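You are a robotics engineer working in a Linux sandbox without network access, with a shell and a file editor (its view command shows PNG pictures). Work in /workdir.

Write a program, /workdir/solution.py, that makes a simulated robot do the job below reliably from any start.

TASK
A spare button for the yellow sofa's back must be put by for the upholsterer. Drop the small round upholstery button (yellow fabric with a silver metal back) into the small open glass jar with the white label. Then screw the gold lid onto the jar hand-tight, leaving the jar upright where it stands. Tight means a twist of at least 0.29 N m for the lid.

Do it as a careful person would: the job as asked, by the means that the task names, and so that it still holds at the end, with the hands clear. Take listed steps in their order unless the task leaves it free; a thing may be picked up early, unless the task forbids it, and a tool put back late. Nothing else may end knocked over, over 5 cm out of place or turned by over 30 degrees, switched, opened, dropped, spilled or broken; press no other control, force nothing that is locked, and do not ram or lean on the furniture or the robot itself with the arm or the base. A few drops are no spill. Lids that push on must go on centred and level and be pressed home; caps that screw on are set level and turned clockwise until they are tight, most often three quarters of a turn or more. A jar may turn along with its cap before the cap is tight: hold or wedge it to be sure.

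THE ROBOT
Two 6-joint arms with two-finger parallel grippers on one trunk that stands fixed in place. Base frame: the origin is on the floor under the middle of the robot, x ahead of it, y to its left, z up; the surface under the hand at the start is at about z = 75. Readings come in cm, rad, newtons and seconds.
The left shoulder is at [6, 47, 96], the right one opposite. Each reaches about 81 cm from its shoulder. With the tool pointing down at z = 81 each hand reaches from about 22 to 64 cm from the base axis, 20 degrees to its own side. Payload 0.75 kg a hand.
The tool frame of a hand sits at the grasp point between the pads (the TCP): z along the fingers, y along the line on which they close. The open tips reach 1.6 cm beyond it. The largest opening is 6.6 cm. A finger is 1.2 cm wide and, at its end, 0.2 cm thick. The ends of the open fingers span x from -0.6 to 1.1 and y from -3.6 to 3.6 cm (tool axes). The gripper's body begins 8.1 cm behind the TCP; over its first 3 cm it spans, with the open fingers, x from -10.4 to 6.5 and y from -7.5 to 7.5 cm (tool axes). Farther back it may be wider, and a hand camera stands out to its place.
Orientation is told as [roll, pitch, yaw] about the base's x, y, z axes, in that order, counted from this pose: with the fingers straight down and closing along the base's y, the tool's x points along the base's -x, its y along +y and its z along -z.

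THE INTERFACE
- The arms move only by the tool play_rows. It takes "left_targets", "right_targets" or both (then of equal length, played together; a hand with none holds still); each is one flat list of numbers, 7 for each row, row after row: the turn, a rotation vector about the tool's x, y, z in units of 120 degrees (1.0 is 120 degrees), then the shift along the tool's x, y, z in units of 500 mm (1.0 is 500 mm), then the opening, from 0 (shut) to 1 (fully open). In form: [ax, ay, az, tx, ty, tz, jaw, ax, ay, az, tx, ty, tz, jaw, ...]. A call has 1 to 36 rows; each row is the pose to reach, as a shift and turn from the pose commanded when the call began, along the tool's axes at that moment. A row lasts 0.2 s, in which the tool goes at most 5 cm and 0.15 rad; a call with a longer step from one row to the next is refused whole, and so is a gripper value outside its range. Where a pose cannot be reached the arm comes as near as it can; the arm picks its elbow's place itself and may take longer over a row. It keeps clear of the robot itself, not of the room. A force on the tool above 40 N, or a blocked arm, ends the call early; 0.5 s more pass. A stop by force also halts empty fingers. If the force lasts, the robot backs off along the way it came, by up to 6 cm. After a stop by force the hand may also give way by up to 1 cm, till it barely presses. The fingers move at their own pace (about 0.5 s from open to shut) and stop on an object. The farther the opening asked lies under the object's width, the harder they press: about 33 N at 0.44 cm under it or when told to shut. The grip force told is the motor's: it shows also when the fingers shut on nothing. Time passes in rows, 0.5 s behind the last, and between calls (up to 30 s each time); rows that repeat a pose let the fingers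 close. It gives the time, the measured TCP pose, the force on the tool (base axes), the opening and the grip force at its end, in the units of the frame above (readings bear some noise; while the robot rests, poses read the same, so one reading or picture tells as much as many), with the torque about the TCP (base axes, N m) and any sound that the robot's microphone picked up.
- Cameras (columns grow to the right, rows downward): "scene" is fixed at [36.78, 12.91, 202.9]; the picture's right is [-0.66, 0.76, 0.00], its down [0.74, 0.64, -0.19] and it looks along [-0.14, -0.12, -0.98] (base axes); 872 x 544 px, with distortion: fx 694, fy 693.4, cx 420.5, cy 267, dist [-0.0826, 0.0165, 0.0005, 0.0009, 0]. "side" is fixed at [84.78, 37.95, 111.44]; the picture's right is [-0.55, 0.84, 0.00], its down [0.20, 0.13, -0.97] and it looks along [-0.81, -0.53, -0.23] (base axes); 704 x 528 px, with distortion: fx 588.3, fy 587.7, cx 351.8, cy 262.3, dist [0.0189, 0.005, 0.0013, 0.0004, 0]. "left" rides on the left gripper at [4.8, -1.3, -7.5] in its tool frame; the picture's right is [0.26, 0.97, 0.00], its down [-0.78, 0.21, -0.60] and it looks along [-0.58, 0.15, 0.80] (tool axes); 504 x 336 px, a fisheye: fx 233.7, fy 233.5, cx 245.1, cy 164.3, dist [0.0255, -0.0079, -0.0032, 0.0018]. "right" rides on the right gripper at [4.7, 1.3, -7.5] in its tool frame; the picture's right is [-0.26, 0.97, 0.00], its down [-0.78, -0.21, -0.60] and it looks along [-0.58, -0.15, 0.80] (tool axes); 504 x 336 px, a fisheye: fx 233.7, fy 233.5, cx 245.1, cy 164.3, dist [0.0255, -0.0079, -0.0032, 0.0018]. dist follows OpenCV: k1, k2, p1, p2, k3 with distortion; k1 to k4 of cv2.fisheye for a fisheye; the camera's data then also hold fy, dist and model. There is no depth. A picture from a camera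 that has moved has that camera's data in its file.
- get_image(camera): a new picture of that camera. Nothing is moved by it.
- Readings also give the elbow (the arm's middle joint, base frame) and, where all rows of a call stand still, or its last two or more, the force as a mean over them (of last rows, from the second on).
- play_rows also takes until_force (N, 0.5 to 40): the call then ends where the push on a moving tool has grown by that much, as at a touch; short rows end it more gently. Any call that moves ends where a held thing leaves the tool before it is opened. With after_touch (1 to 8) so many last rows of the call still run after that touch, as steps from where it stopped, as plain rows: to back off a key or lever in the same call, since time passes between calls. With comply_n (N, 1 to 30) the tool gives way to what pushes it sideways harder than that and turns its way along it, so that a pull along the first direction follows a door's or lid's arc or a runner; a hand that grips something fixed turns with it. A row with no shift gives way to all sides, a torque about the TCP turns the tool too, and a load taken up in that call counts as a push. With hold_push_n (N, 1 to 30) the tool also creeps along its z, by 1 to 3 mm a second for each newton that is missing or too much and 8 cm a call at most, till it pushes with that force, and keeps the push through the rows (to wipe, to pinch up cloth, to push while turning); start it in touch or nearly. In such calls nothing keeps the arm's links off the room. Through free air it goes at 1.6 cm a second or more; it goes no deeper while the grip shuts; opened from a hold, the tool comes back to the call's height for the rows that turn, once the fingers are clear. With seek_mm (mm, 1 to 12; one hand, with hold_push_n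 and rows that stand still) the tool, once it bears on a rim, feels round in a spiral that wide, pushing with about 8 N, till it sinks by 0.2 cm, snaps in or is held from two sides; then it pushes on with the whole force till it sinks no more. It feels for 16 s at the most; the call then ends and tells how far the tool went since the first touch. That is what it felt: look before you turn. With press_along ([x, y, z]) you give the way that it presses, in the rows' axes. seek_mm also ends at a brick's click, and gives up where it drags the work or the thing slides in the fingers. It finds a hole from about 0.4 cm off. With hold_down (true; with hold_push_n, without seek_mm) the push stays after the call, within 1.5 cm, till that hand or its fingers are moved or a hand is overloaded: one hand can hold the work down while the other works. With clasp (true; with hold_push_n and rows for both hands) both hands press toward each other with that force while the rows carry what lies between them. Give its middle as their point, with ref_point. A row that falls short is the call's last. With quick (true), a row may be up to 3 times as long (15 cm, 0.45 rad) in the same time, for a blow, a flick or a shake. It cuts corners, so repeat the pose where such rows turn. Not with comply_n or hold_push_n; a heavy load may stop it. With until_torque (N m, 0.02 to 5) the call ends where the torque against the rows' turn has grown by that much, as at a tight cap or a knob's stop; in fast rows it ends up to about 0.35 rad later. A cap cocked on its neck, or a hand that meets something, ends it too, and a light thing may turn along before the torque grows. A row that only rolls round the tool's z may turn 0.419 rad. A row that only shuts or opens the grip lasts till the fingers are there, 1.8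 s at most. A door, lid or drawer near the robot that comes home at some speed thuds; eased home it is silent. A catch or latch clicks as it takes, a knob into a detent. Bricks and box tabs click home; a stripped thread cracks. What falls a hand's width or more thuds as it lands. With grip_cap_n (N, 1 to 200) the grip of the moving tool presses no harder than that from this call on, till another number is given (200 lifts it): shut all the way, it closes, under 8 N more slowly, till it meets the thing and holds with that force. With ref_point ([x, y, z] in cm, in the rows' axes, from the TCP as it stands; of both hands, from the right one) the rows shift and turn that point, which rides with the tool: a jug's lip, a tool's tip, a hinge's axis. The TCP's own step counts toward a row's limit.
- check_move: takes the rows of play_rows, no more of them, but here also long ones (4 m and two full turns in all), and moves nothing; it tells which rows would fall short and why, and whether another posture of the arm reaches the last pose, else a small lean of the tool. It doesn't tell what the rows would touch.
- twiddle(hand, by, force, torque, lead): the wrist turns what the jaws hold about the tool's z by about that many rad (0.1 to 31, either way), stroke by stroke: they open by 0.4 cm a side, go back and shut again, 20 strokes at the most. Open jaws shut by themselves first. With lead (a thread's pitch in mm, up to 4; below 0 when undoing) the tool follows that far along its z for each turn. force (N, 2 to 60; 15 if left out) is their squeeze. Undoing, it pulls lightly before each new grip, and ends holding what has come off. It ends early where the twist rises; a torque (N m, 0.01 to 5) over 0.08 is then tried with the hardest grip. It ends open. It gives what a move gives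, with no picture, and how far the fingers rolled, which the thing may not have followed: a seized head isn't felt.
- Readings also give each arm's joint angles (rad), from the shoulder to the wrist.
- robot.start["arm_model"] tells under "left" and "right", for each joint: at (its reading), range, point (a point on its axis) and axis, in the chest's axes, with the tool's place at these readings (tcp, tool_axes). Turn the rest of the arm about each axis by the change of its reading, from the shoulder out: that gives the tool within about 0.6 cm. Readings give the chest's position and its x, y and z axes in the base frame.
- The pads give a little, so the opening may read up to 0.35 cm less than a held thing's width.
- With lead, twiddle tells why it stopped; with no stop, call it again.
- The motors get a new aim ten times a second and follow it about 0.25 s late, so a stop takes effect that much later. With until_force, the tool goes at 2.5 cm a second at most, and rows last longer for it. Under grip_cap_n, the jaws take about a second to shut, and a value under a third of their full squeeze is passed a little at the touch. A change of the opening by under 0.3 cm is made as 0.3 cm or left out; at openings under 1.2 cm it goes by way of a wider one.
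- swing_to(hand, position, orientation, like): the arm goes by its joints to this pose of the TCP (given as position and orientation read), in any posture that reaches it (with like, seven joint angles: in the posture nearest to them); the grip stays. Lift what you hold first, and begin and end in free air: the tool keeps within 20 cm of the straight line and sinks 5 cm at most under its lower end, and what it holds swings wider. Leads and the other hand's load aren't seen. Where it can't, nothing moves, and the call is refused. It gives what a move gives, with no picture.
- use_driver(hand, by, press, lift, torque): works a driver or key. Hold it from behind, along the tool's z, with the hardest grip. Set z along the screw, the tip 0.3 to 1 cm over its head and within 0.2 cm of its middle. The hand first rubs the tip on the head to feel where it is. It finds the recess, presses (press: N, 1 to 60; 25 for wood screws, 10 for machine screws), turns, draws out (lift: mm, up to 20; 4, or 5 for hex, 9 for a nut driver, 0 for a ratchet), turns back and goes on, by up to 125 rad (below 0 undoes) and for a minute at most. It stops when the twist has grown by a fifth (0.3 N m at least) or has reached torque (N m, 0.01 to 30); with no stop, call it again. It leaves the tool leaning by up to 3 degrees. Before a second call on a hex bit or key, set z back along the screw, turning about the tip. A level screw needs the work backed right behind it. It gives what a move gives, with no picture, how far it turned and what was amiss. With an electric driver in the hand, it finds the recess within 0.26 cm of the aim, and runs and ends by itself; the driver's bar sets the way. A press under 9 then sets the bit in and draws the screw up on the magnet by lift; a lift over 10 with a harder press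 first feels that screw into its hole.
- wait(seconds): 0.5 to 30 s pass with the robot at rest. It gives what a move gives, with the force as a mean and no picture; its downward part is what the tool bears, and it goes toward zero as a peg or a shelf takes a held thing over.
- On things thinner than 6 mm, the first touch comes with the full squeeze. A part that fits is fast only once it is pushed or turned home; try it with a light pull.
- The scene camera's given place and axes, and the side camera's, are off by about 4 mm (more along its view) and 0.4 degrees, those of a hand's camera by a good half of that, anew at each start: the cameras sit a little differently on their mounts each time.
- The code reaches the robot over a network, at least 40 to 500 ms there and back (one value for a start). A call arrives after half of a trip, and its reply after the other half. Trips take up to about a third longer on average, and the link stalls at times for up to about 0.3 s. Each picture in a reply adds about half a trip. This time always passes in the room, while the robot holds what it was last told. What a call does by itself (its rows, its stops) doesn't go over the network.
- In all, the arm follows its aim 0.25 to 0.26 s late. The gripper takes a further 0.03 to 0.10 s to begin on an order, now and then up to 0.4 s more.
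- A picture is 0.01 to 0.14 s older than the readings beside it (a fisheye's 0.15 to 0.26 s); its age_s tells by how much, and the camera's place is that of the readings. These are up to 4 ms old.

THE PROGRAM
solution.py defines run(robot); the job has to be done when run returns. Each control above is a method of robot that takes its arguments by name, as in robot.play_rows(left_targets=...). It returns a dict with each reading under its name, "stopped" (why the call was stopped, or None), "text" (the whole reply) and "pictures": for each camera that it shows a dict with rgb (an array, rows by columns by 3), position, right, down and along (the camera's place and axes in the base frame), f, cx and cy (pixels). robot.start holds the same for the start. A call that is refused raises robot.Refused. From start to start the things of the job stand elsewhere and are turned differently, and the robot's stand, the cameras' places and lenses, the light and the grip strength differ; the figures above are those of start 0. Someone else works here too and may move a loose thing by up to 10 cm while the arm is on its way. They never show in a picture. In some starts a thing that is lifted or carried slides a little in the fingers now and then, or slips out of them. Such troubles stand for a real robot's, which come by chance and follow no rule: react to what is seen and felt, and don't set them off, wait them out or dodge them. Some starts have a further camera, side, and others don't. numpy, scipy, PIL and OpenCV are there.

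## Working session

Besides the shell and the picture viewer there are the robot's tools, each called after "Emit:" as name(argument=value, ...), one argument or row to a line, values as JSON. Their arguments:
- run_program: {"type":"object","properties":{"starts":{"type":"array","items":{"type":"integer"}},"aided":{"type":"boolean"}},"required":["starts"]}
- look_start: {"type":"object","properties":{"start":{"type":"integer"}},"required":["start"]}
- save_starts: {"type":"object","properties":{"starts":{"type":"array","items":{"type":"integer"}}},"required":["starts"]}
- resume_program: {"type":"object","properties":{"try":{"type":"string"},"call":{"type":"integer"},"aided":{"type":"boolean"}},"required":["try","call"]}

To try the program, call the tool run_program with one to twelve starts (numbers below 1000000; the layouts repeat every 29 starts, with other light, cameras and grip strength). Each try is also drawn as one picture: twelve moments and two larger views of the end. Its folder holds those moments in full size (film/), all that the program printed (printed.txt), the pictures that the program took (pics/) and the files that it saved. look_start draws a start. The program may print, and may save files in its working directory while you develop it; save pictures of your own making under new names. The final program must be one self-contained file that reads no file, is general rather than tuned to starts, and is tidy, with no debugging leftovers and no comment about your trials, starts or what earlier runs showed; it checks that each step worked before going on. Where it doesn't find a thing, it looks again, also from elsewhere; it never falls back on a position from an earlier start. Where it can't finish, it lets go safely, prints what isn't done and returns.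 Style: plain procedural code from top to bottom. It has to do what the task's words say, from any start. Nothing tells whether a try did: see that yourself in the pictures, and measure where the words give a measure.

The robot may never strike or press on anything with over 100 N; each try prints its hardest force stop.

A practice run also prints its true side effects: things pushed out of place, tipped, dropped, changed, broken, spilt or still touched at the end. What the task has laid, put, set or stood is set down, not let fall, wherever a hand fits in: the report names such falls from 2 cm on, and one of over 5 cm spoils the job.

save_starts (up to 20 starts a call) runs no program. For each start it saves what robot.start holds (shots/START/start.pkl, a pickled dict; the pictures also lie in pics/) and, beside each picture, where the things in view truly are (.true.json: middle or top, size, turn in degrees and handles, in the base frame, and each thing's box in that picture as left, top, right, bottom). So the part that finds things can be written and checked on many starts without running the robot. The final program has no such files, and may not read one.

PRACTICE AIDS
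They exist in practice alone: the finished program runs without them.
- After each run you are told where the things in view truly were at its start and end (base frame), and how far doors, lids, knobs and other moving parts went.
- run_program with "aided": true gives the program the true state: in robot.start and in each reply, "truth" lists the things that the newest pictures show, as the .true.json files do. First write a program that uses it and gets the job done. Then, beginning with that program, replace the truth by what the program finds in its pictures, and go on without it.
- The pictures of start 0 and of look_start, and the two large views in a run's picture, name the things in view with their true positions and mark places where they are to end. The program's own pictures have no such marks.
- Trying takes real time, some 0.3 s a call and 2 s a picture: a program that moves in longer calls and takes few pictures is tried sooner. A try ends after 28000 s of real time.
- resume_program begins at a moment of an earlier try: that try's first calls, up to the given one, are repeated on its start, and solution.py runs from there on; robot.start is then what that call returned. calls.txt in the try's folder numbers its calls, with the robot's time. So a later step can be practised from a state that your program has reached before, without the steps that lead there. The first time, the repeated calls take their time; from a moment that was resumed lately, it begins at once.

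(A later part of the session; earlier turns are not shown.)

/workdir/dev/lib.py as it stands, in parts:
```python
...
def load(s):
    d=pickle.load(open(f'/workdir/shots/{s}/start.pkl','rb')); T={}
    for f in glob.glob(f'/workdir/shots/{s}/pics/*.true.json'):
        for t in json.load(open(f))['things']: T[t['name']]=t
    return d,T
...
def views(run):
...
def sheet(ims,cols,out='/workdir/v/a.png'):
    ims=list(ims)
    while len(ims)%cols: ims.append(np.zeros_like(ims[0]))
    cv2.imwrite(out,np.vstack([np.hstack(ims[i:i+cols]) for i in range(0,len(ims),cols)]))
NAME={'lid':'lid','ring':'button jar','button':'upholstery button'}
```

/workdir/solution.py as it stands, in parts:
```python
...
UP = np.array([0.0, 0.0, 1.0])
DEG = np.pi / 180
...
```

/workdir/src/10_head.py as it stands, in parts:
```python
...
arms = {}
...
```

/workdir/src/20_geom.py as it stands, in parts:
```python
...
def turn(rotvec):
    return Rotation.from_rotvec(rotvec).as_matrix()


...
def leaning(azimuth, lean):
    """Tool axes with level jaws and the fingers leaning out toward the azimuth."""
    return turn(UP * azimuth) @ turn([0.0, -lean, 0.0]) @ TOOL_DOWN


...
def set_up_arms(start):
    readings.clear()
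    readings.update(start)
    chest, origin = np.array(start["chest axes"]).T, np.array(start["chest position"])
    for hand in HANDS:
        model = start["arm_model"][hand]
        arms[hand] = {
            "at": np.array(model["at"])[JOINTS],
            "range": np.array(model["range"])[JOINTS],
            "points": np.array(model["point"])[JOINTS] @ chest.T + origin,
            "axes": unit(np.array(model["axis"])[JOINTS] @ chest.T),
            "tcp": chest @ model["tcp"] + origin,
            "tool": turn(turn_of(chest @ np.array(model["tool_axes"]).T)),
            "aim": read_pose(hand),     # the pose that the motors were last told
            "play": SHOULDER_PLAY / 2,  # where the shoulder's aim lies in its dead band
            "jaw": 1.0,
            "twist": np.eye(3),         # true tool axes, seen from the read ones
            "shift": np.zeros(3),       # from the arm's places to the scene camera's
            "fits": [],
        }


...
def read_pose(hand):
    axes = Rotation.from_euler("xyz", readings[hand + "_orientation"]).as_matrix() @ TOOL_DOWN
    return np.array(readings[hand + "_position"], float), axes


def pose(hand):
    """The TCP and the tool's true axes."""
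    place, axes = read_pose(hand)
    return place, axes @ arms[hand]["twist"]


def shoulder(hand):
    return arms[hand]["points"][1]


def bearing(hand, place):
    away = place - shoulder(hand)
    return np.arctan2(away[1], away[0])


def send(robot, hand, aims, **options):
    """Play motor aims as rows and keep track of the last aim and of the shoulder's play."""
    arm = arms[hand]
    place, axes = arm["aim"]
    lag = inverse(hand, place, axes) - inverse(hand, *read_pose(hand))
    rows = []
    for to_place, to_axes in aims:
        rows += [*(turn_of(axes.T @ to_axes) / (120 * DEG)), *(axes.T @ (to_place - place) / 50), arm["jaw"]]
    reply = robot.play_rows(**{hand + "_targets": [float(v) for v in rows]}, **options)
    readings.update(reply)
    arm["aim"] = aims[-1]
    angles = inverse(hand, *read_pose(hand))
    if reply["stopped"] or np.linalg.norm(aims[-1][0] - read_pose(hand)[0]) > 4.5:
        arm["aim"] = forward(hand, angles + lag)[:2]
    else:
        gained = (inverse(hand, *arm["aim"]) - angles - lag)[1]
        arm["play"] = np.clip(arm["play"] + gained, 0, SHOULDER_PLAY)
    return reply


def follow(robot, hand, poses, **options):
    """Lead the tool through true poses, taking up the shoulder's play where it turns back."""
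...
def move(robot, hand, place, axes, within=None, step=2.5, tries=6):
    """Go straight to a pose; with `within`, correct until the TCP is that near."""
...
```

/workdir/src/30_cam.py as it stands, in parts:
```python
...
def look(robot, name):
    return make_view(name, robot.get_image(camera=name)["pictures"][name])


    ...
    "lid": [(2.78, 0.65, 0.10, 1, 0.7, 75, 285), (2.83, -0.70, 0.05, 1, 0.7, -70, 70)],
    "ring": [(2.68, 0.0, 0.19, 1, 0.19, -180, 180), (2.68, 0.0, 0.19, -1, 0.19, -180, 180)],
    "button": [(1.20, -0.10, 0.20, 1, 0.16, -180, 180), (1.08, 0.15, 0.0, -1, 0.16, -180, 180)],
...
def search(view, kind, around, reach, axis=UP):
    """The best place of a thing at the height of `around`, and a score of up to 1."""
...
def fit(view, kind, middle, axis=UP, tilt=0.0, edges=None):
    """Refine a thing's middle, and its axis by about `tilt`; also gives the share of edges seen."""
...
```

View /workdir/v/a.png

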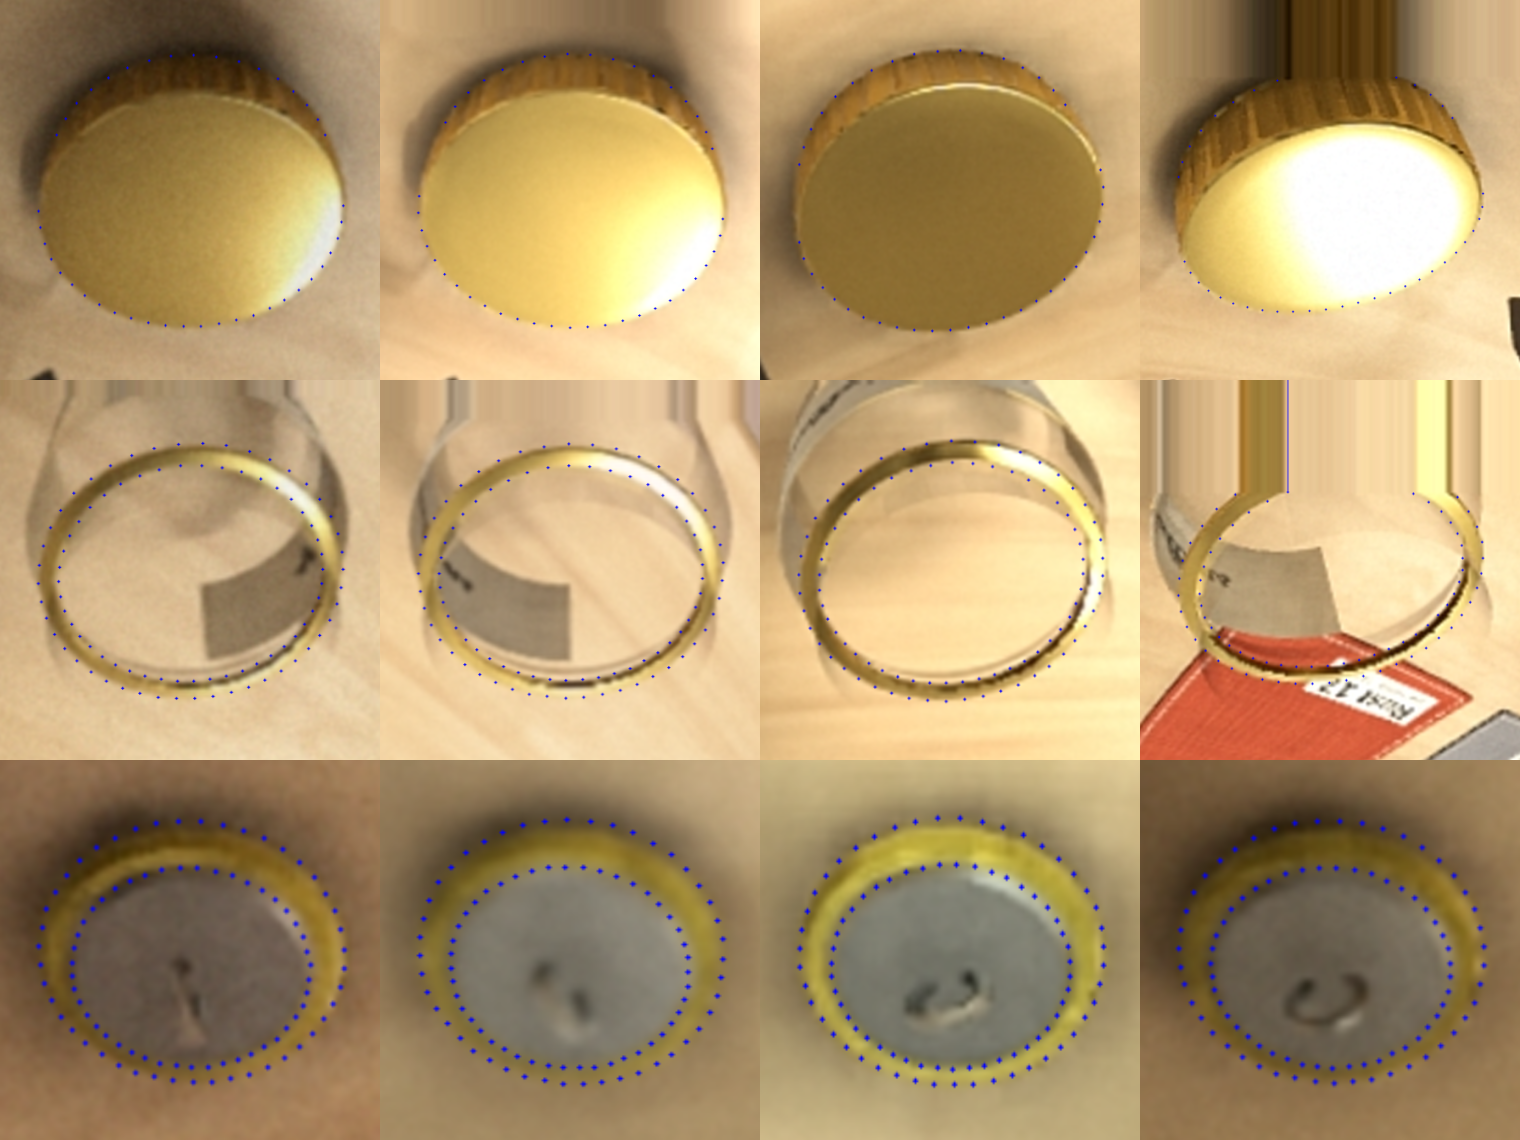

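View /workdir/start0/pics/000_side.png

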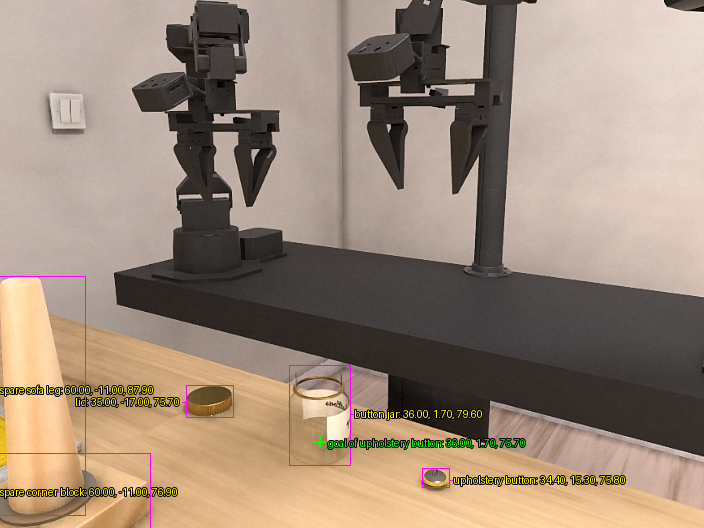

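```bash
cd /workdir && python3 - <<'E'
exec(open('dev/lib.py').read())
for s in range(29):
    d,T=load(s); set_up_arms(d)
    P={k:np.array(T[n]['centre']) for k,n in NAME.items()}
    D=lambda h,k:np.linalg.norm((P[k]-shoulder(h))[:2])
    leg=[t for n,t in T.items() if 'leg' in n]
    print(s,'jar',P['ring'][:2],'R%.0f L%.0f'%(D('right','ring'),D('left','ring')),'lid',(P['lid']-P['ring'])[:2],'R%.0f'%D('right','lid'),'btn',(P['button']-P['ring'])[:2],'R%.0f L%.0f'%(D('right','button'),D('left','button')),'leg',(leg[0]['centre']-P['ring'])[:2] if leg else '')
print(arms['right']['range'],arms['right']['points'],arms['right']['axes'],arms['right']['tcp'])
E
```

```text
0 jar [36.   1.7] R57 L54 lid [ -1.  -18.7] R42 btn [-1.6 13.6] R68 L43 leg [ 24.  -12.7]
1 jar [28.3  3.9] R56 L49 lid [  6.7 -15.9] R45 btn [19.5 11.2] R75 L53 leg [31.7 -9.9]
2 jar [35.5  1.1] R56 L55 lid [  4.5 -13.1] R49 btn [11.8  0.7] R64 L61 leg [29.5 -7.1]
3 jar [36.6  9.8] R65 L48 lid [  3.4 -21.8] R49 btn [14.4 -2.3] R71 L60 leg [ 28.4 -15.8]
4 jar [39.2 -4.8] R54 L62 lid [-9.2 -7.2] R42 btn [ 4.6 15.1] R69 L53 leg [15.8 -1.2]
5 jar [32.6 -7.9] R47 L61 lid [ 7.4 -9.1] R45 btn [17.6 10.9] R67 L62 leg [32.4 -3.1]
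6 jar [25.7  0.5] R51 L51 lid [ 21.7 -12.5] R54 btn [10.2 10.2] R65 L47 leg [35.1  9.4]
7 jar [31.8  7. ] R60 L48 lid [  8.2 -19. ] R49 btn [12.2  1. ] R67 L54 leg [ 33.2 -13. ]
8 jar [52.5  3.8] R69 L63 lid [-12.5 -15.8] R49 btn [-20.3  13.6] R70 L39 leg [12.5 -9.8]
9 jar [45.7 -8.4] R55 L68 lid [-10.7  -8.6] R42 btn [-15.3   6.2] R51 L55 leg [14.3 -2.6]
10 jar [27.4 -0.7] R51 L52 lid [  7.6 -11.3] R45 btn [10.3 16.5] R70 L44 leg [32.6 -5.3]
11 jar [ 45.9 -13.3] R52 L72 lid [-10.9  -3.7] R42 btn [-19.6  17.3] R55 L48 leg [14.1  2.3]
12 jar [33.3 -2.3] R52 L56 lid [  6.7 -14.7] R45 btn [-3.2  9.9] R60 L46 leg [31.7 -8.7]
13 jar [44.4 -8.2] R55 L67 lid [-9.4 -3.8] R45 btn [ 2.8 27.8] R78 L49 leg [15.6  2.2]
14 jar [40.7  4.7] R62 L55 lid [ -5.7 -16.7] R45 btn [-5.8 13.3] R71 L41 leg [ 19.3 -10.7]
15 jar [46.   1.9] R63 L60 lid [ -6.  -13.9] R49 btn [-8.6  3.7] R61 L52 leg [19.  -7.9]
16 jar [41.3  8.6] R66 L52 lid [-11.3 -15.6] R47 btn [-3.6 17.4] R80 L38 leg [13.7 -9.6]
17 jar [43.3 -0.4] R60 L60 lid [ -8.3 -11.6] R45 btn [-13.6  -0.6] R52 L54 leg [16.7 -5.6]
18 jar [40.8 -5.1] R54 L63 lid [ -5.8 -11.9] R42 btn [ 5.3 11.7] R67 L57 leg [19.2 -5.9]
19 jar [ 45.6 -12.4] R53 L71 lid [-10.6  -4.6] R42 btn [-9.1  4.9] R50 L62 leg [14.4  1.4]
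20 jar [49.  -2.2] R62 L65 lid [ -9.  -14.8] R45 btn [-15.9  13.7] R64 L45 leg [16.  -8.8]
21 jar [38.6 -2.5] R55 L59 lid [-3.6 -9.5] R45 btn [ 0.5 15.3] R68 L48 leg [21.4 -3.5]
22 jar [46.  -4.3] R59 L65 lid [-11.   -7.7] R45 btn [0.3 9.6] R66 L58 leg [14.  -1.7]
23 jar [41.   2.5] R61 L57 lid [ -6.  -19.5] R42 btn [ 6.6 12.3] R75 L53 leg [ 19.  -13.5]
24 jar [28.8 -3.3] R49 L55 lid [  6.2 -13.7] R42 btn [ 0.8 12.4] R61 L45 leg [31.2 -7.7]
25 jar [39.3 -1.3] R57 L59 lid [ -4.3 -10.7] R45 btn [-4.9 20.1] R72 L40 leg [20.7 -4.7]
26 jar [34.8  2. ] R57 L53 lid [  0.2 -14. ] R45 btn [2.9 9.3] R66 L48 leg [25.2 -8. ]
27 jar [42.8  0. ] R60 L60 lid [-12.8 -17. ] R38 btn [-20.    1.4] R51 L49 leg [ 12.2 -11. ]
28 jar [35.  -3.2] R53 L58 lid [  0.  -13.8] R42 btn [7.5 2.3] R59 L60 leg [25.  -7.8]
[[-3.05  3.05]
 [-1.82  1.22]
 [ 0.03  3.11]
 [-3.05  3.05]
 [-1.83  2.2 ]
 [-3.05  3.05]] [[  5.99 -46.99  91.22]
 [  5.99 -46.99  96.02]
 [ 12.15 -39.6  125.05]
 [ 24.96 -24.24 125.5 ]
 [ 31.36 -16.56 125.73]
 [ 31.29 -16.65 115.26]] [[ 0.    0.    1.  ]
 [-0.77  0.64  0.  ]
 [-0.77  0.64  0.  ]
 [ 0.64  0.77  0.02]
 [-0.77  0.64  0.  ]
 [-0.01 -0.01 -1.  ]] [ 31.23 -16.73 105.76]
```

```bash
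cd /workdir && python3 - <<'E'
import re
p='src/20_geom.py'; s=open(p).read()
s=s.replace('''    if reply["stopped"] or np.linalg.norm(aims[-1][0] - read_pose(hand)[0]) > 4.5:''','''    if "out of reach" in reply["text"]:
        reply["stopped"] = "out of reach"
    if reply["stopped"] or np.linalg.norm(aims[-1][0] - read_pose(hand)[0]) > 4.5:''')
s=s.replace('''            "shift": np.zeros(3),       # from the arm's places to the scene camera's
            "fits": [],
''','')
open(p,'w').write(s)
p='src/30_cam.py'; s=open(p).read()
s=s.replace('[(2.68, 0.0, 0.19, 1, 0.19, -180, 180), (2.68, 0.0, 0.19, -1, 0.19, -180, 180)]','[(2.68, 0.0, 0.15, 1, 0.15, -180, 180), (2.68, 0.0, 0.15, -1, 0.15, -180, 180)]')
open(p,'w').write(s)
E
cat > dev/e5.py <<'E'

def grip(robot,hand,jaw,**o):
    arms[hand]['jaw']=jaw
    return send(robot,hand,[arms[hand]['aim']],**o)
def level(hand,axis):
    tool=read_pose(hand)[1]
    arms[hand]['twist']=tool.T@turn(np.cross(axis,UP))@tool@arms[hand]['twist']
def see(robot,hand,kind,around,reach=4,lev=False,tilt=0.05):
    v=look(robot,hand); m,sc=search(v,kind,around,reach); m,a,seen=fit(v,kind,m,UP,tilt)
    p,R=pose(hand)
    print('see',kind,m,'tilt',a[:2]/DEG,'sc %.2f seen %.2f'%(sc,seen),'in tool',R.T@(m-p),'truth',_TRUTH[{'lid':'lid','ring':'button jar','button':'upholstery button'}[kind]]['centre'])
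    if lev:
        level(hand,a); m=p+turn(np.cross(a,UP))@(m-p)
    return m
def run(robot):
    set_up_arms(robot.start)
    move(robot,'left',[30,42,103],leaning(0,0))
    lid=np.array(_TRUTH['lid']['centre']); lid[2]=75.75
    ring=np.array(_TRUTH['button jar']['centre']); ring[2]=82.8
    h='right'; lean=25*DEG
    R=leaning(bearing(h,lid)+40*DEG,lean)
    move(robot,h,lid-R[:,2]*7,R,within=0.5)
    lid=see(robot,h,'lid',lid,lev=True)
    move(robot,h,lid-R[:,2]*4,R,within=0.15)
    lid=see(robot,h,'lid',lid,lev=True)
    move(robot,h,lid-R[:,2]*3.2,R,within=0.1)
    lid=see(robot,h,'lid',lid)
    move(robot,h,lid-R[:,2]*1.0+UP*0.3,R,within=0.1)
    lid=see(robot,h,'lid',lid,1)
    grip(robot,h,0)
    lid=see(robot,h,'lid',lid,1)
    p,R1=pose(h); held=R1.T@(lid-p)
    move(robot,h,p+UP*13,R)
    p,R1=pose(h); held=R1.T@(see(robot,h,'lid',p+R1@held,1)-p)
    az=bearing(h,ring)+45*DEG; R=leaning(az,lean)
    for dz in(6,3.5,2.6):
        move(robot,h,ring+UP*dz-R@held,R,within=0.1)
        ring=see(robot,h,'ring',ring,2)
    move(robot,h,ring+UP*2.6-R@held,R,within=0.08)
    p,_=pose(h)
    for k in range(1,13):
        follow(robot,h,[(pose(h)[0]*UP-UP*0.3+p*(1-UP),R)]*3)
        if k%3==0: look(robot,h)
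    look(robot,'side')
    for stroke in range(6):
        p,R1=pose(h); c=p+R1@held
        for k in range(3):
            p,R1=pose(h)
            follow(robot,h,[(c+turn(-UP*a*DEG)@(p-c),turn(-UP*a*DEG)@R1) for a in range(5,31,5)])
        look(robot,h)
        grip(robot,h,1)
        p,R1=pose(h)
        follow(robot,h,[(c+turn(UP*a*DEG)@(p-c),turn(UP*a*DEG)@R1) for a in range(5,91,5)])
        c=see(robot,h,'lid',c,1)
        move(robot,h,c-R@held,R,within=0.1)
        grip(robot,h,0)
    grip(robot,h,1)
    move(robot,h,pose(h)[0]+UP*8,R)
E
cat src/*.py dev/e5.py dev/wrap.py > solution.py
```

```text
(no output)
```

Emit:
run_program(
  starts=[0],
  aided=true,
)

```text
start 0: the program ran to its end; ended at 226 s after 147 calls; force stops 2, the hardest at 40 N; side effects: button jar tipped; button jar was pushed out of place; picture: runs/007_start0/film.png
truly, at the start (base frame, cm): upholstery button middle [34.4, 15.3, 75.8], turned -17.0 degrees; button jar middle [36.0, 1.7, 79.6], turned -120.0 degrees; lid middle [35.0, -17.0, 75.7], turned -90.0 degrees; spare sofa leg middle [60.0, -11.0, 87.9], turned -86.0 degrees; spare corner block middle [60.0, -11.0, 76.9], turned -86.0 degrees; fabric swatch middle [59.6, 7.9, 75.1], its own corners [[53.4, 14.8, 75.2], [52.8, 1.8, 75.1], [65.7, 1.1, 75.1], [66.3, 14.1, 75.1]], 100% lying open
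truly, at the end (base frame, cm): upholstery button middle [34.4, 15.3, 75.8], turned -17.0 degrees; button jar middle [31.3, -4.7, 78.4], turned 172.0 degrees; lid middle [30.7, -9.1, 78.4], turned 172.0 degrees; spare sofa leg middle [60.0, -11.0, 87.9], turned -86.0 degrees; fabric swatch middle [59.6, 7.9, 75.1], its own corners [[53.4, 14.8, 75.2], [52.8, 1.8, 75.1], [65.7, 1.1, 75.1], [66.3, 14.1, 75.1]], 100% lying open; spare corner block middle [60.0, -11.0, 76.9], turned -86.0 degrees; fabric swatch middle [59.6, 23.9, 75.1], its own corners [[52.9, 30.3, 75.1], [53.3, 17.4, 75.1], [66.2, 17.6, 75.1], [65.8, 30.5, 75.1]], 100% lying open; fabric swatch middle [59.6, 39.9, 75.1], its own corners [[53.6, 47.0, 75.1], [52.6, 34.1, 75.1], [65.5, 32.9, 75.1], [66.5, 45.8, 75.2]], 100% lying open; fabric swatch middle [59.6, 55.9, 75.1], its own corners [[52.8, 62.2, 75.1], [53.4, 49.3, 75.1], [66.3, 49.7, 75.1], [65.7, 62.6, 75.1]], 100% lying open
```

```bash
cd /workdir && sed -E 's/u\[[^]]*\]y[-0-9.]*t[-0-9.a-zA-Z]* //' runs/007_start0/out.txt | head -100 | cut -c1-260
```

```text
  #1 t3 l13 p[29.88 41.93 103.14] F[11.6 -2.4 5.7] T[0.17 0.36 0.02] w6.6 g0 j[36.0 1.7 79.6]y-120.0t0 l[35.0 -17.0 75.7]y-90.0t0
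  #2 t8 r16 p[34.88 -19.8 82.12] F[-0.6 0.1 5.6] T[0.05 0.24 -0.01] w6.6 g0 
  #3 pic right
see lid [ 35.38 -16.35  75.33] tilt [0.36 0.5 ] sc 0.94 seen 1.00 in tool [-0.26 -0.27  7.63] truth [35.0, -17.0, 75.7]
  #4 t10 r2 p[34.79 -18.44 78.71] F[-8.9 -7.6 7.3] T[-0.07 0.26 0.19] w6.6 g0 
  #5 t11 r1 p[35.49 -17.94 78.9] F[-9.8 -7.4 4.4] T[0.06 -0.26 -0.14] w6.6 g0 
  #6 t12 r1 p[35.45 -17.66 78.95] F[9.0 5.9 -7.7] T[-0.03 0.28 0.2] w6.6 g0 
  #7 t14 r1 p[35.21 -17.78 78.92] F[9.0 8.3 -9.9] T[0.01 -0.2 -0.06] w6.6 g0 
  #8 t15 r1 p[35.28 -18.0 78.92] F[9.1 7.1 -11.1] T[0.06 -0.18 -0.13] w6.6 g0 
  #9 pic right
see lid [ 35.39 -16.32  75.33] tilt [-0.34 -0.55] sc 0.90 seen 0.95 in tool [-0.01  0.01  3.97] truth [35.0, -17.0, 75.7]
  #10 t17 r1 p[35.35 -17.89 78.41] F[-0.6 -1.5 6.1] T[-0.07 0.31 0.21] w6.6 g0 
  #11 t18 r1 p[35.2 -17.68 78.09] F[0.5 -1.0 6.7] T[-0.01 0.26 0.19] w6.6 g0 
  #12 t19 r1 p[35.13 -17.68 78.07] F[0.9 1.9 -8.5] T[0.03 -0.27 -0.21] w6.6 g0 
  #13 t20 r1 p[35.18 -17.68 78.12] F[0.5 2.2 -8.4] T[0.04 -0.18 -0.14] w6.6 g0 
  #14 t22 r1 p[35.22 -17.67 78.16] F[3.1 2.7 -9.1] T[0.0 -0.17 -0.03] w6.6 g0 
  #15 pic right
see lid [ 35.41 -16.41  75.33] tilt [0.44 0.1 ] sc 0.90 seen 0.98 in tool [ 0.04 -0.11  3.1 ] truth [35.0, -17.0, 75.7]
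  #16 t24 r1 p[35.42 -17.16 76.91] F[-13.9 -15.3 19.6] T[-0.28 0.45 0.31] w6.6 g0 j[36.0 1.7 79.6]y-120.0t0 l[35.1 -17.0 75.7]y-90.0t0
  #17 t25 r1 p[35.42 -17.12 76.9] F[-2.0 -1.3 3.9] T[-0.12 0.03 0.01] w6.6 g0  stops so far: 1, the hardest at 40 N stopped in row 1 (right hand): the force on the tool passed its limit at 40 N (the readings are from after the stop); the commanded pose is now 
  #18 t26 r1 p[35.43 -16.95 76.93] F[-5.0 -5.1 5.5] T[0.01 0.27 0.17] w6.6 g0  stops so far: 1, the hardest at 40 N
  #19 t28 r1 p[35.44 -16.87 76.93] F[-6.6 -10.9 15.6] T[-0.24 0.55 0.44] w6.6 g0  stops so far: 1, the hardest at 40 N
  #20 t29 r1 p[35.45 -16.88 76.92] F[-9.3 -16.8 21.9] T[-0.24 0.98 0.58] w6.6 g0  stops so far: 1, the hardest at 40 N
  #21 t30 r1 p[35.45 -16.9 76.9] F[-3.5 -2.0 2.2] T[-0.04 -0.04 -0.1] w6.6 g0  stops so far: 2, the hardest at 40 N stopped in row 1 (right hand): the force on the tool passed its limit at 40 N (the readings are from after the stop); the commanded pose is now 
  #22 pic right
see lid [ 35.51 -16.29  75.37] tilt [ 0.47 -0.39] sc 0.88 seen 0.90 in tool [ 0.1  -0.02  1.65] truth [35.1, -17.0, 75.7]
  #23 t33 r1 p[35.44 -16.82 76.94] F[2.7 2.6 0.7] T[0.0 0.24 0.27] w5.56 g33 j[36.0 1.7 79.6]y-120.0t0 l[35.4 -16.9 75.9]y-91.0t1 stops so far: 2, the hardest at 40 N
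  #24 pic right
see lid [ 35.81 -16.33  75.61] tilt [ 2.52 -0.34] sc 0.88 seen 0.80 in tool [ 0.11 -0.34  1.42] truth [35.4, -16.9, 75.9]
  #25 t36 r6 p[35.64 -17.0 90.23] F[0.0 0.3 -10.2] T[0.12 -0.2 -0.14] w5.56 g32 j[36.0 1.7 79.6]y-120.0t0 l[35.6 -17.1 89.3]y-91.0t2 stops so far: 2, the hardest at 40 N
  #26 pic right
see lid [ 36.04 -16.6   89.01] tilt [1.04 0.03] sc 0.87 seen 0.90 in tool [ 0.13 -0.36  1.29] truth [35.6, -17.1, 89.3]
  #27 t39 r8 p[35.21 1.12 90.13] F[-12.4 -16.8 -1.4] T[0.22 -0.1 -0.09] w5.56 g32 j[36.0 1.7 79.6]y-120.0t0 l[35.2 1.1 89.2]y-74.0t2 stops so far: 2, the hardest at 40 N
  #28 t40 r1 p[35.59 1.34 90.0] F[-14.6 -16.5 -0.5] T[0.15 -0.28 -0.11] w5.56 g33 j[36.0 1.7 79.6]y-120.0t0 l[35.6 1.3 89.1]y-73.0t2 stops so far: 2, the hardest at 40 N
  #29 t42 r1 p[35.81 1.29 90.12] F[-8.6 -8.8 -1.9] T[0.09 -0.22 -0.09] w5.56 g32 j[36.0 1.7 79.6]y-120.0t0 l[35.8 1.3 89.2]y-73.0t2 stops so far: 2, the hardest at 40 N
  #30 t43 r1 p[35.82 1.24 90.13] F[7.1 8.7 0.0] T[-0.19 0.23 0.04] w5.56 g32 j[36.0 1.7 79.6]y-120.0t0 l[35.8 1.2 89.2]y-73.0t2 stops so far: 2, the hardest at 40 N
  #31 t44 r1 p[35.84 1.24 90.14] F[9.7 11.3 -1.4] T[-0.16 0.24 0.1] w5.56 g33  stops so far: 2, the hardest at 40 N
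  #32 t45 r1 p[35.85 1.26 90.06] F[12.3 15.1 0.1] T[-0.18 0.29 0.09] w5.56 g33 j[36.0 1.7 79.6]y-120.0t0 l[35.8 1.2 89.1]y-73.0t2 stops so far: 2, the hardest at 40 N
  #33 pic right
see ring [36.06  2.05 82.28] tilt [4.34 5.17] sc 0.50 seen 0.63 in tool [ 2.66 -0.37  7.35] truth [36.0, 1.7, 79.6]
  #34 t48 r2 p[35.85 1.32 87.05] F[3.0 1.7 5.9] T[-0.25 0.14 0.14] w5.56 g33 j[36.0 1.7 79.6]y-120.0t0 l[35.8 1.3 86.1]y-74.0t1 stops so far: 2, the hardest at 40 N
  #35 t49 r1 p[35.72 1.34 86.63] F[-9.3 -12.5 1.3] T[0.12 -0.22 -0.09] w5.56 g33 j[36.0 1.7 79.6]y-120.0t0 l[35.7 1.4 85.7]y-73.0t1 stops so far: 2, the hardest at 40 N
  #36 t50 r1 p[35.52 1.47 86.55] F[-1.0 -2.0 -4.1] T[-0.03 -0.02 0.06] w5.56 g33 j[36.0 1.7 79.6]y-120.0t0 l[35.5 1.5 85.6]y-73.0t2 stops so far: 2, the hardest at 40 N
  #37 t51 r1 p[35.6 1.74 86.86] F[-3.1 -3.1 -6.2] T[0.07 -0.2 -0.05] w5.56 g32 j[36.0 1.7 79.6]y-120.0t0 l[35.6 1.7 85.9]y-73.0t2 stops so far: 2, the hardest at 40 N
  #38 t52 r1 p[35.82 1.52 86.88] F[-1.6 -1.0 -7.2] T[0.13 -0.06 -0.07] w5.56 g33 j[36.0 1.7 79.6]y-120.0t0 l[35.8 1.5 85.9]y-73.0t2 stops so far: 2, the hardest at 40 N
  #39 t53 r1 p[35.86 1.61 86.97] F[4.2 6.9 -6.3] T[-0.15 0.0 0.07] w5.56 g33 j[36.0 1.7 79.6]y-120.0t0 l[35.8 1.6 86.0]y-73.0t2 stops so far: 2, the hardest at 40 N
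  #40 pic right
see ring [36.16  2.07 82.23] tilt [1.76 6.67] sc 0.43 seen 0.56 in tool [ 1.65 -0.38  4.46] truth [36.0, 1.7, 79.6]
  #41 t56 r1 p[36.01 1.77 86.9] F[2.6 3.4 5.6] T[-0.24 0.12 0.18] w5.56 g33 j[36.0 1.7 79.6]y-120.0t0 l[36.0 1.8 85.9]y-73.0t2 stops so far: 2, the hardest at 40 N
  #42 t57 r1 p[35.98 1.61 85.96] F[1.3 3.6 5.8] T[-0.08 -0.02 0.04] w5.56 g33 j[36.0 1.7 79.6]y-120.0t0 l[36.0 1.6 85.0]y-73.0t2 stops so far: 2, the hardest at 40 N
  #43 t58 r1 p[35.98 1.46 85.77] F[7.5 8.8 -3.4] T[0.1 0.0 -0.07] w5.56 g33 j[36.0 1.6 79.7]y-120.0t1 l[36.0 1.5 84.8]y-73.0t2 stops so far: 2, the hardest at 40 N
  #44 t59 r1 p[35.91 1.41 85.75] F[1.3 1.3 -5.4] T[0.06 -0.13 -0.05] w5.56 g33 j[36.0 1.6 79.7]y-120.0t1 l[35.9 1.4 84.8]y-73.0t1 stops so far: 2, the hardest at 40 N
  #45 t60 r1 p[35.78 1.57 85.87] F[5.8 8.7 -4.1] T[-0.23 0.12 0.15] w5.56 g32 j[35.9 1.7 79.7]y-120.0t1 l[35.8 1.6 84.9]y-73.0t2 stops so far: 2, the hardest at 40 N
  #46 t61 r1 p[35.93 1.64 85.91] F[13.9 16.2 -4.7] T[-0.07 0.26 0.02] w5.56 g32 j[36.0 1.7 79.6]y-120.0t0 l[35.9 1.7 85.0]y-73.0t2 stops so far: 2, the hardest at 40 N
  #47 pic right
see ring [36.1   2.17 81.66] tilt [ 1.81 14.37] sc 0.36 seen 0.54 in tool [ 1.38 -0.3   4.05] truth [36.0, 1.7, 79.6]
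  #48 t63 r1 p[36.05 1.66 85.89] F[3.5 3.8 4.4] T[-0.18 0.25 0.07] w5.56 g33 j[36.0 1.7 79.6]y-120.0t0 l[36.0 1.7 84.9]y-73.0t2 stops so far: 2, the hardest at 40 N
  #49 t64 r1 p[35.92 1.67 85.71] F[3.4 1.7 4.8] T[-0.15 0.27 0.13] w5.56 g33 j[36.0 1.7 79.6]y-120.0t0 l[35.9 1.7 84.8]y-73.0t2 stops so far: 2, the hardest at 40 N
  #50 t66 r1 p[35.73 1.49 85.15] F[-6.4 -9.3 2.2] T[0.02 -0.27 -0.03] w5.56 g33 j[35.7 1.6 79.7]y-119.0t1 l[35.7 1.5 84.2]y-73.0t1 stops so far: 2, the hardest at 40 N
  #51 t67 r1 p[35.57 1.66 85.31] F[-7.9 -8.0 -6.2] T[0.12 -0.28 -0.11] w5.56 g32 j[35.5 1.8 79.8]y-119.0t2 l[35.5 1.7 84.4]y-73.0t2 stops so far: 2, the hardest at 40 N
  #52 t68 r1 p[35.66 1.7 85.37] F[-5.8 -5.4 -5.6] T[-0.08 0.19 0.02] w5.56 g33 j[35.6 1.8 79.9]y-119.0t2 l[35.6 1.7 84.4]y-73.0t2 stops so far: 2, the hardest at 40 N
  #53 t69 r1 p[35.94 1.72 85.45] F[4.3 6.1 -5.1] T[-0.11 0.32 0.07] w5.56 g32 j[35.9 1.9 79.9]y-119.0t2 l[35.9 1.7 84.5]y-73.0t2 stops so far: 2, the hardest at 40 N
  #54 t71 r3 p[36.05 1.62 85.23] F[-6.6 -7.7 5.1] T[-0.41 0.17 0.15] w5.56 g32 j[36.0 1.8 79.7]y-119.0t2 l[36.0 1.6 84.3]y-73.0t2 stops so far: 2, the hardest at 40 N
  #55 t72 r3 p[36.13 1.72 85.2] F[-4.9 -8.0 6.8] T[-0.41 0.36 0.11] w5.56 g33 j[36.1 1.9 79.7]y-120.0t1 l[36.1 1.7 84.3]y-74.0t2 stops so far: 2, the hardest at 40 N
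  #56 t74 r3 p[36.11 1.75 85.19] F[-8.5 -12.0 7.3] T[-0.39 0.09 0.1] w5.56 g32 j[36.1 1.9 79.7]y-120.0t1 l[36.1 1.8 84.2]y-74.0t1 stops so far: 2, the hardest at 40 N
  #57 pic right
  #58 t76 r3 p[36.05 1.84 85.17] F[-11.1 -13.7 7.9] T[-0.06 -0.26 -0.12] w5.56 g33 j[36.0 1.9 79.7]y-119.0t1 l[36.0 1.9 84.2]y-73.0t1 stops so far: 2, the hardest at 40 N
  #59 t78 r3 p[36.05 1.88 85.15] F[2.8 1.7 11.1] T[-0.49 0.23 0.18] w5.56 g33 j[36.0 2.0 79.7]y-119.0t1 l[36.0 1.9 84.2]y-74.0t1 stops so far: 2, the hardest at 40 N
  #60 t80 r3 p[36.07 1.93 85.13] F[10.2 10.1 14.5] T[-0.51 0.37 0.24] w5.55 g32 j[36.0 2.0 79.7]y-120.0t0 l[36.0 2.0 84.2]y-74.0t0 stops so far: 2, the hardest at 40 N
  #61 pic right
  #62 t82 r3 p[36.06 1.93 85.13] F[2.5 1.2 13.1] T[0.26 -0.02 -0.21] w5.55 g33  stops so far: 2, the hardest at 40 N
  #63 t83 r3 p[36.02 1.92 85.14] F[5.0 5.0 12.1] T[0.6 -0.14 -0.3] w5.56 g32 j[36.0 2.0 79.7]y-120.0t1 l[36.0 1.9 84.2]y-74.0t1 stops so far: 2, the hardest at 40 N
  #64 t85 r3 p[36.0 1.86 85.16] F[2.5 3.5 13.8] T[0.51 -0.19 -0.23] w5.55 g33 j[36.0 1.9 79.7]y-120.0t1 l[35.9 1.9 84.2]y-74.0t1 stops so far: 2, the hardest at 40 N
  #65 pic right
  #66 t87 r3 p[35.96 1.84 85.16] F[3.1 5.7 15.6] T[0.37 -0.49 -0.16] w5.55 g33 j[36.0 1.9 79.7]y-119.0t1 l[35.9 1.9 84.2]y-73.0t1 stops so far: 2, the hardest at 40 N
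  #67 t89 r3 p[35.96 1.81 85.16] F[3.7 6.5 16.9] T[0.39 -0.55 -0.16] w5.55 g32 j[35.9 1.9 79.7]y-119.0t1 l[35.9 1.9 84.2]y-73.0t1 stops so far: 2, the hardest at 40 N
  #68 t90 r3 p[35.93 1.71 85.15] F[-6.1 -5.2 16.9] T[0.48 -0.63 -0.12] w5.55 g33 j[35.9 1.8 79.7]y-119.0t1 l[35.9 1.8 84.2]y-73.0t0 stops so far: 2, the hardest at 40 N
  #69 pic right
  #70 pic side
  #71 t94 r6 p[36.09 1.56 85.02] F[13.7 14.5 11.7] T[-0.36 0.25 0.11] w5.55 g32 j[35.9 1.6 79.6]y-123.0t0 l[35.9 1.6 84.2]y-103.0t0 stops so far: 2, the hardest at 40 N
  #72 t96 r6 p[36.1 1.39 85.03] F[-1.2 -13.9 17.4] T[0.39 -0.17 0.11] w5.55 g32 j[35.8 1.6 79.7]y-124.0t1 l[35.8 1.5 84.2]y-133.0t1 stops so far: 2, the hardest at 40 N
  #73 t98 r6 p[35.96 1.03 85.05] F[-0.2 -17.2 19.3] T[0.31 0.01 0.13] w5.55 g32 j[35.6 1.3 79.7]y-132.0t1 l[35.5 1.3 84.2]y-163.0t1 stops so far: 2, the hardest at 40 N
  #74 pic right
  #75 t100 r1 p[34.76 0.85 82.54] F[0.3 -3.6 6.5] T[0.11 -0.15 0.16] w6.58 g1 j[35.7 1.3 79.6]y-133.0t0 l[35.7 1.3 84.1]y-164.0t0 stops so far: 2, the hardest at 40 N
  #76 t105 r18 p[36.65 0.45 80.21] F[-13.2 -14.0 3.9] T[0.1 -0.25 -0.11] w6.57 g1 j[36.2 2.0 79.6]y-91.0t0 l[36.2 2.0 84.1]y-122.0t0 stops so far: 2, the hardest at 40 N
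  #77 pic right
see lid [36.46  2.88 83.36] tilt [-0.13  7.53] sc 0.92 seen 0.98 in tool [-3.41 -0.45 -2.  ] truth [36.2, 2.0, 84.1]
  #78 t107 r2 p[36.26 1.68 82.21] F[-2.2 -4.1 -8.0] T[0.1 -0.24 -0.04] w6.57 g0 j[35.9 2.6 79.9]y-90.0t7 l[35.8 3.2 84.3]y-122.0t7 stops so far: 2, the hardest at 40 N
  #79 t108 r1 p[36.09 2.45 84.31] F[2.9 2.9 -6.9] T[-0.22 0.04 0.14] w6.55 g0 j[36.1 2.1 79.7]y-90.0t0 l[36.0 2.2 84.1]y-121.0t0 stops so far: 2, the hardest at 40 N
  #80 t110 r1 p[36.28 2.69 84.94] F[14.4 16.6 -5.0] T[-0.17 0.08 0.19] w6.55 g0 j[36.1 2.1 79.6]y-90.0t0 l[36.1 2.1 84.1]y-121.0t0 stops so far: 2, the hardest at 40 N
  #81 t111 r1 p[36.15 2.43 84.57] F[13.9 14.9 -2.3] T[-0.16 0.31 0.14] w6.55 g0  stops so far: 2, the hardest at 40 N
  #82 t112 r1 p[36.1 2.41 84.55] F[12.8 16.3 1.2] T[-0.18 0.2 0.1] w5.55 g33 j[36.2 2.1 79.7]y-91.0t0 l[36.2 2.1 84.1]y-122.0t0 stops so far: 2, the hardest at 40 N
  #83 t115 r6 p[35.93 2.65 84.54] F[14.5 19.0 -3.4] T[-0.25 0.26 0.05] w5.55 g33 j[35.7 2.5 79.7]y-121.0t1 l[35.7 2.4 84.1]y-152.0t1 stops so far: 2, the hardest at 40 N
  #84 t117 r6 p[35.54 2.69 84.73] F[-7.3 -14.1 -0.6] T[0.29 -0.05 0.01] w5.55 g34 j[35.0 2.8 79.9]y-151.0t2 l[35.0 2.6 84.4]y178.0t2 stops so far: 2, the hardest at 40 N
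  #85 t119 r6 p[35.5 3.08 84.77] F[-8.7 -21.2 0.8] T[0.27 0.02 0.1] w5.55 g32 j[34.8 3.4 79.9]y179.0t2 l[34.8 3.2 84.4]y148.0t2 stops so far: 2, the hardest at 40 N
  #86 pic right
  #87 t122 r1 p[35.49 3.13 84.77] F[-0.6 -1.9 -1.4] T[0.19 0.04 0.08] w6.55 g0 j[34.9 3.6 79.6]y179.0t0 l[34.9 3.6 84.1]y148.0t0 stops so far: 2, the hardest at 40 N
  #88 t126 r18 p[36.13 2.3 85.17] F[-13.6 -16.3 1.5] T[0.11 -0.2 -0.1] w6.57 g0 j[35.2 2.3 80.1]y-161.0t12 l[35.9 1.7 84.4]y168.0t12 stops so far: 2, the hardest at 40 N
  #89 pic right
see lid [35.37  4.48 83.36] tilt [ 0.7  -1.42] sc 0.66 seen 0.64 in tool [-1.26  0.23  2.64] truth [35.9, 1.7, 84.4]
```

View /workdir/runs/007_start0/film.png

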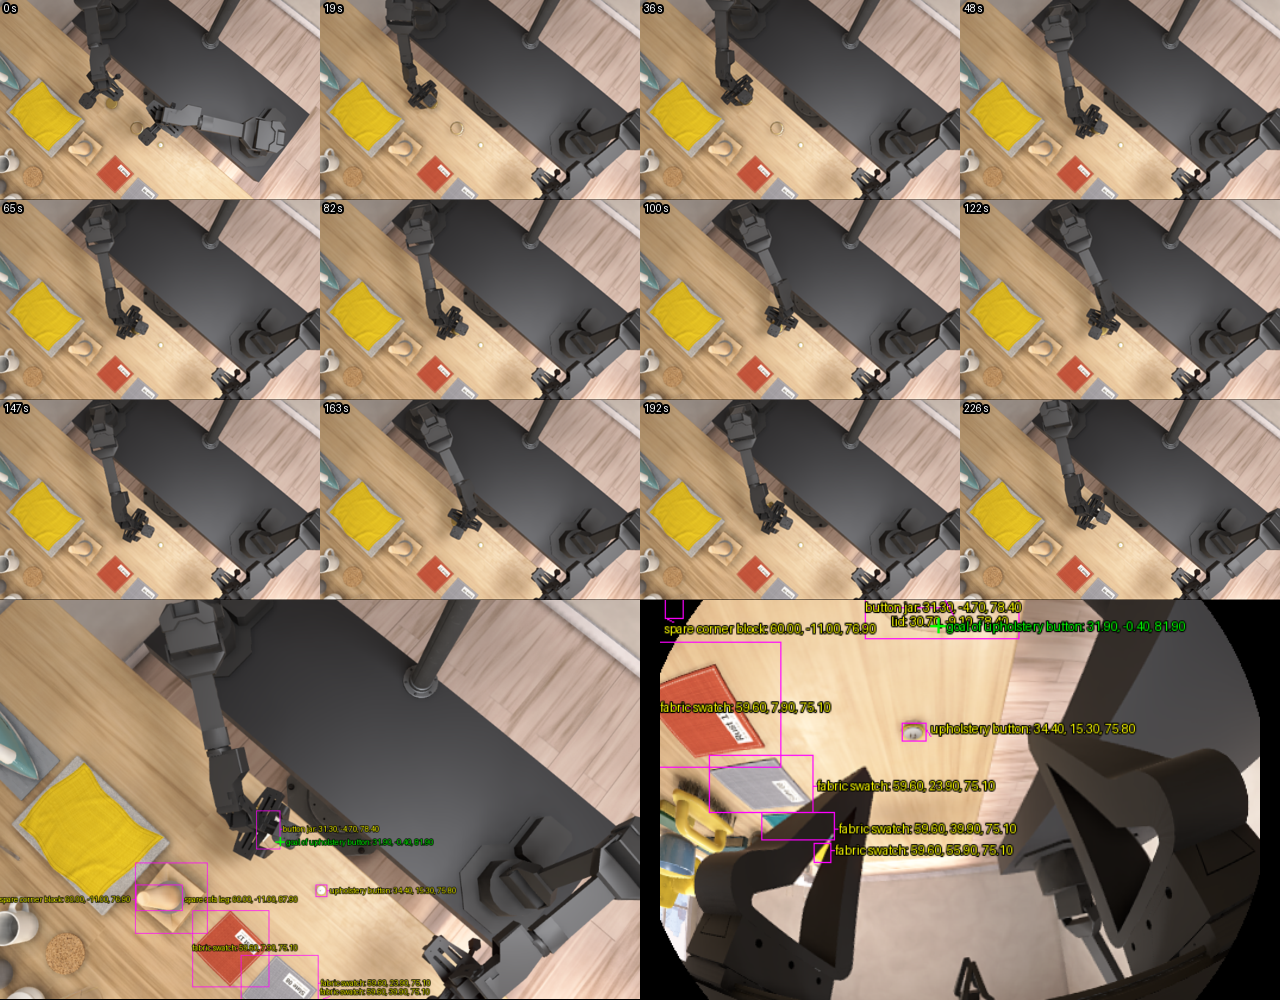

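```bash
cd /workdir && python3 - <<'E'
exec(open('dev/lib.py').read())
V=views('007_start0')
print(list(V))
sheet([cv2.resize(V[i]['rgb'][...,::-1],(756,504),interpolation=cv2.INTER_CUBIC) for i in(15,24,33,40,47,69)],2)
E
```

```text
[3, 9, 15, 22, 24, 26, 33, 40, 47, 57, 61, 65, 69, 70, 74, 77, 86, 89, 97, 100, 111, 114, 121, 124, 135, 138]
```

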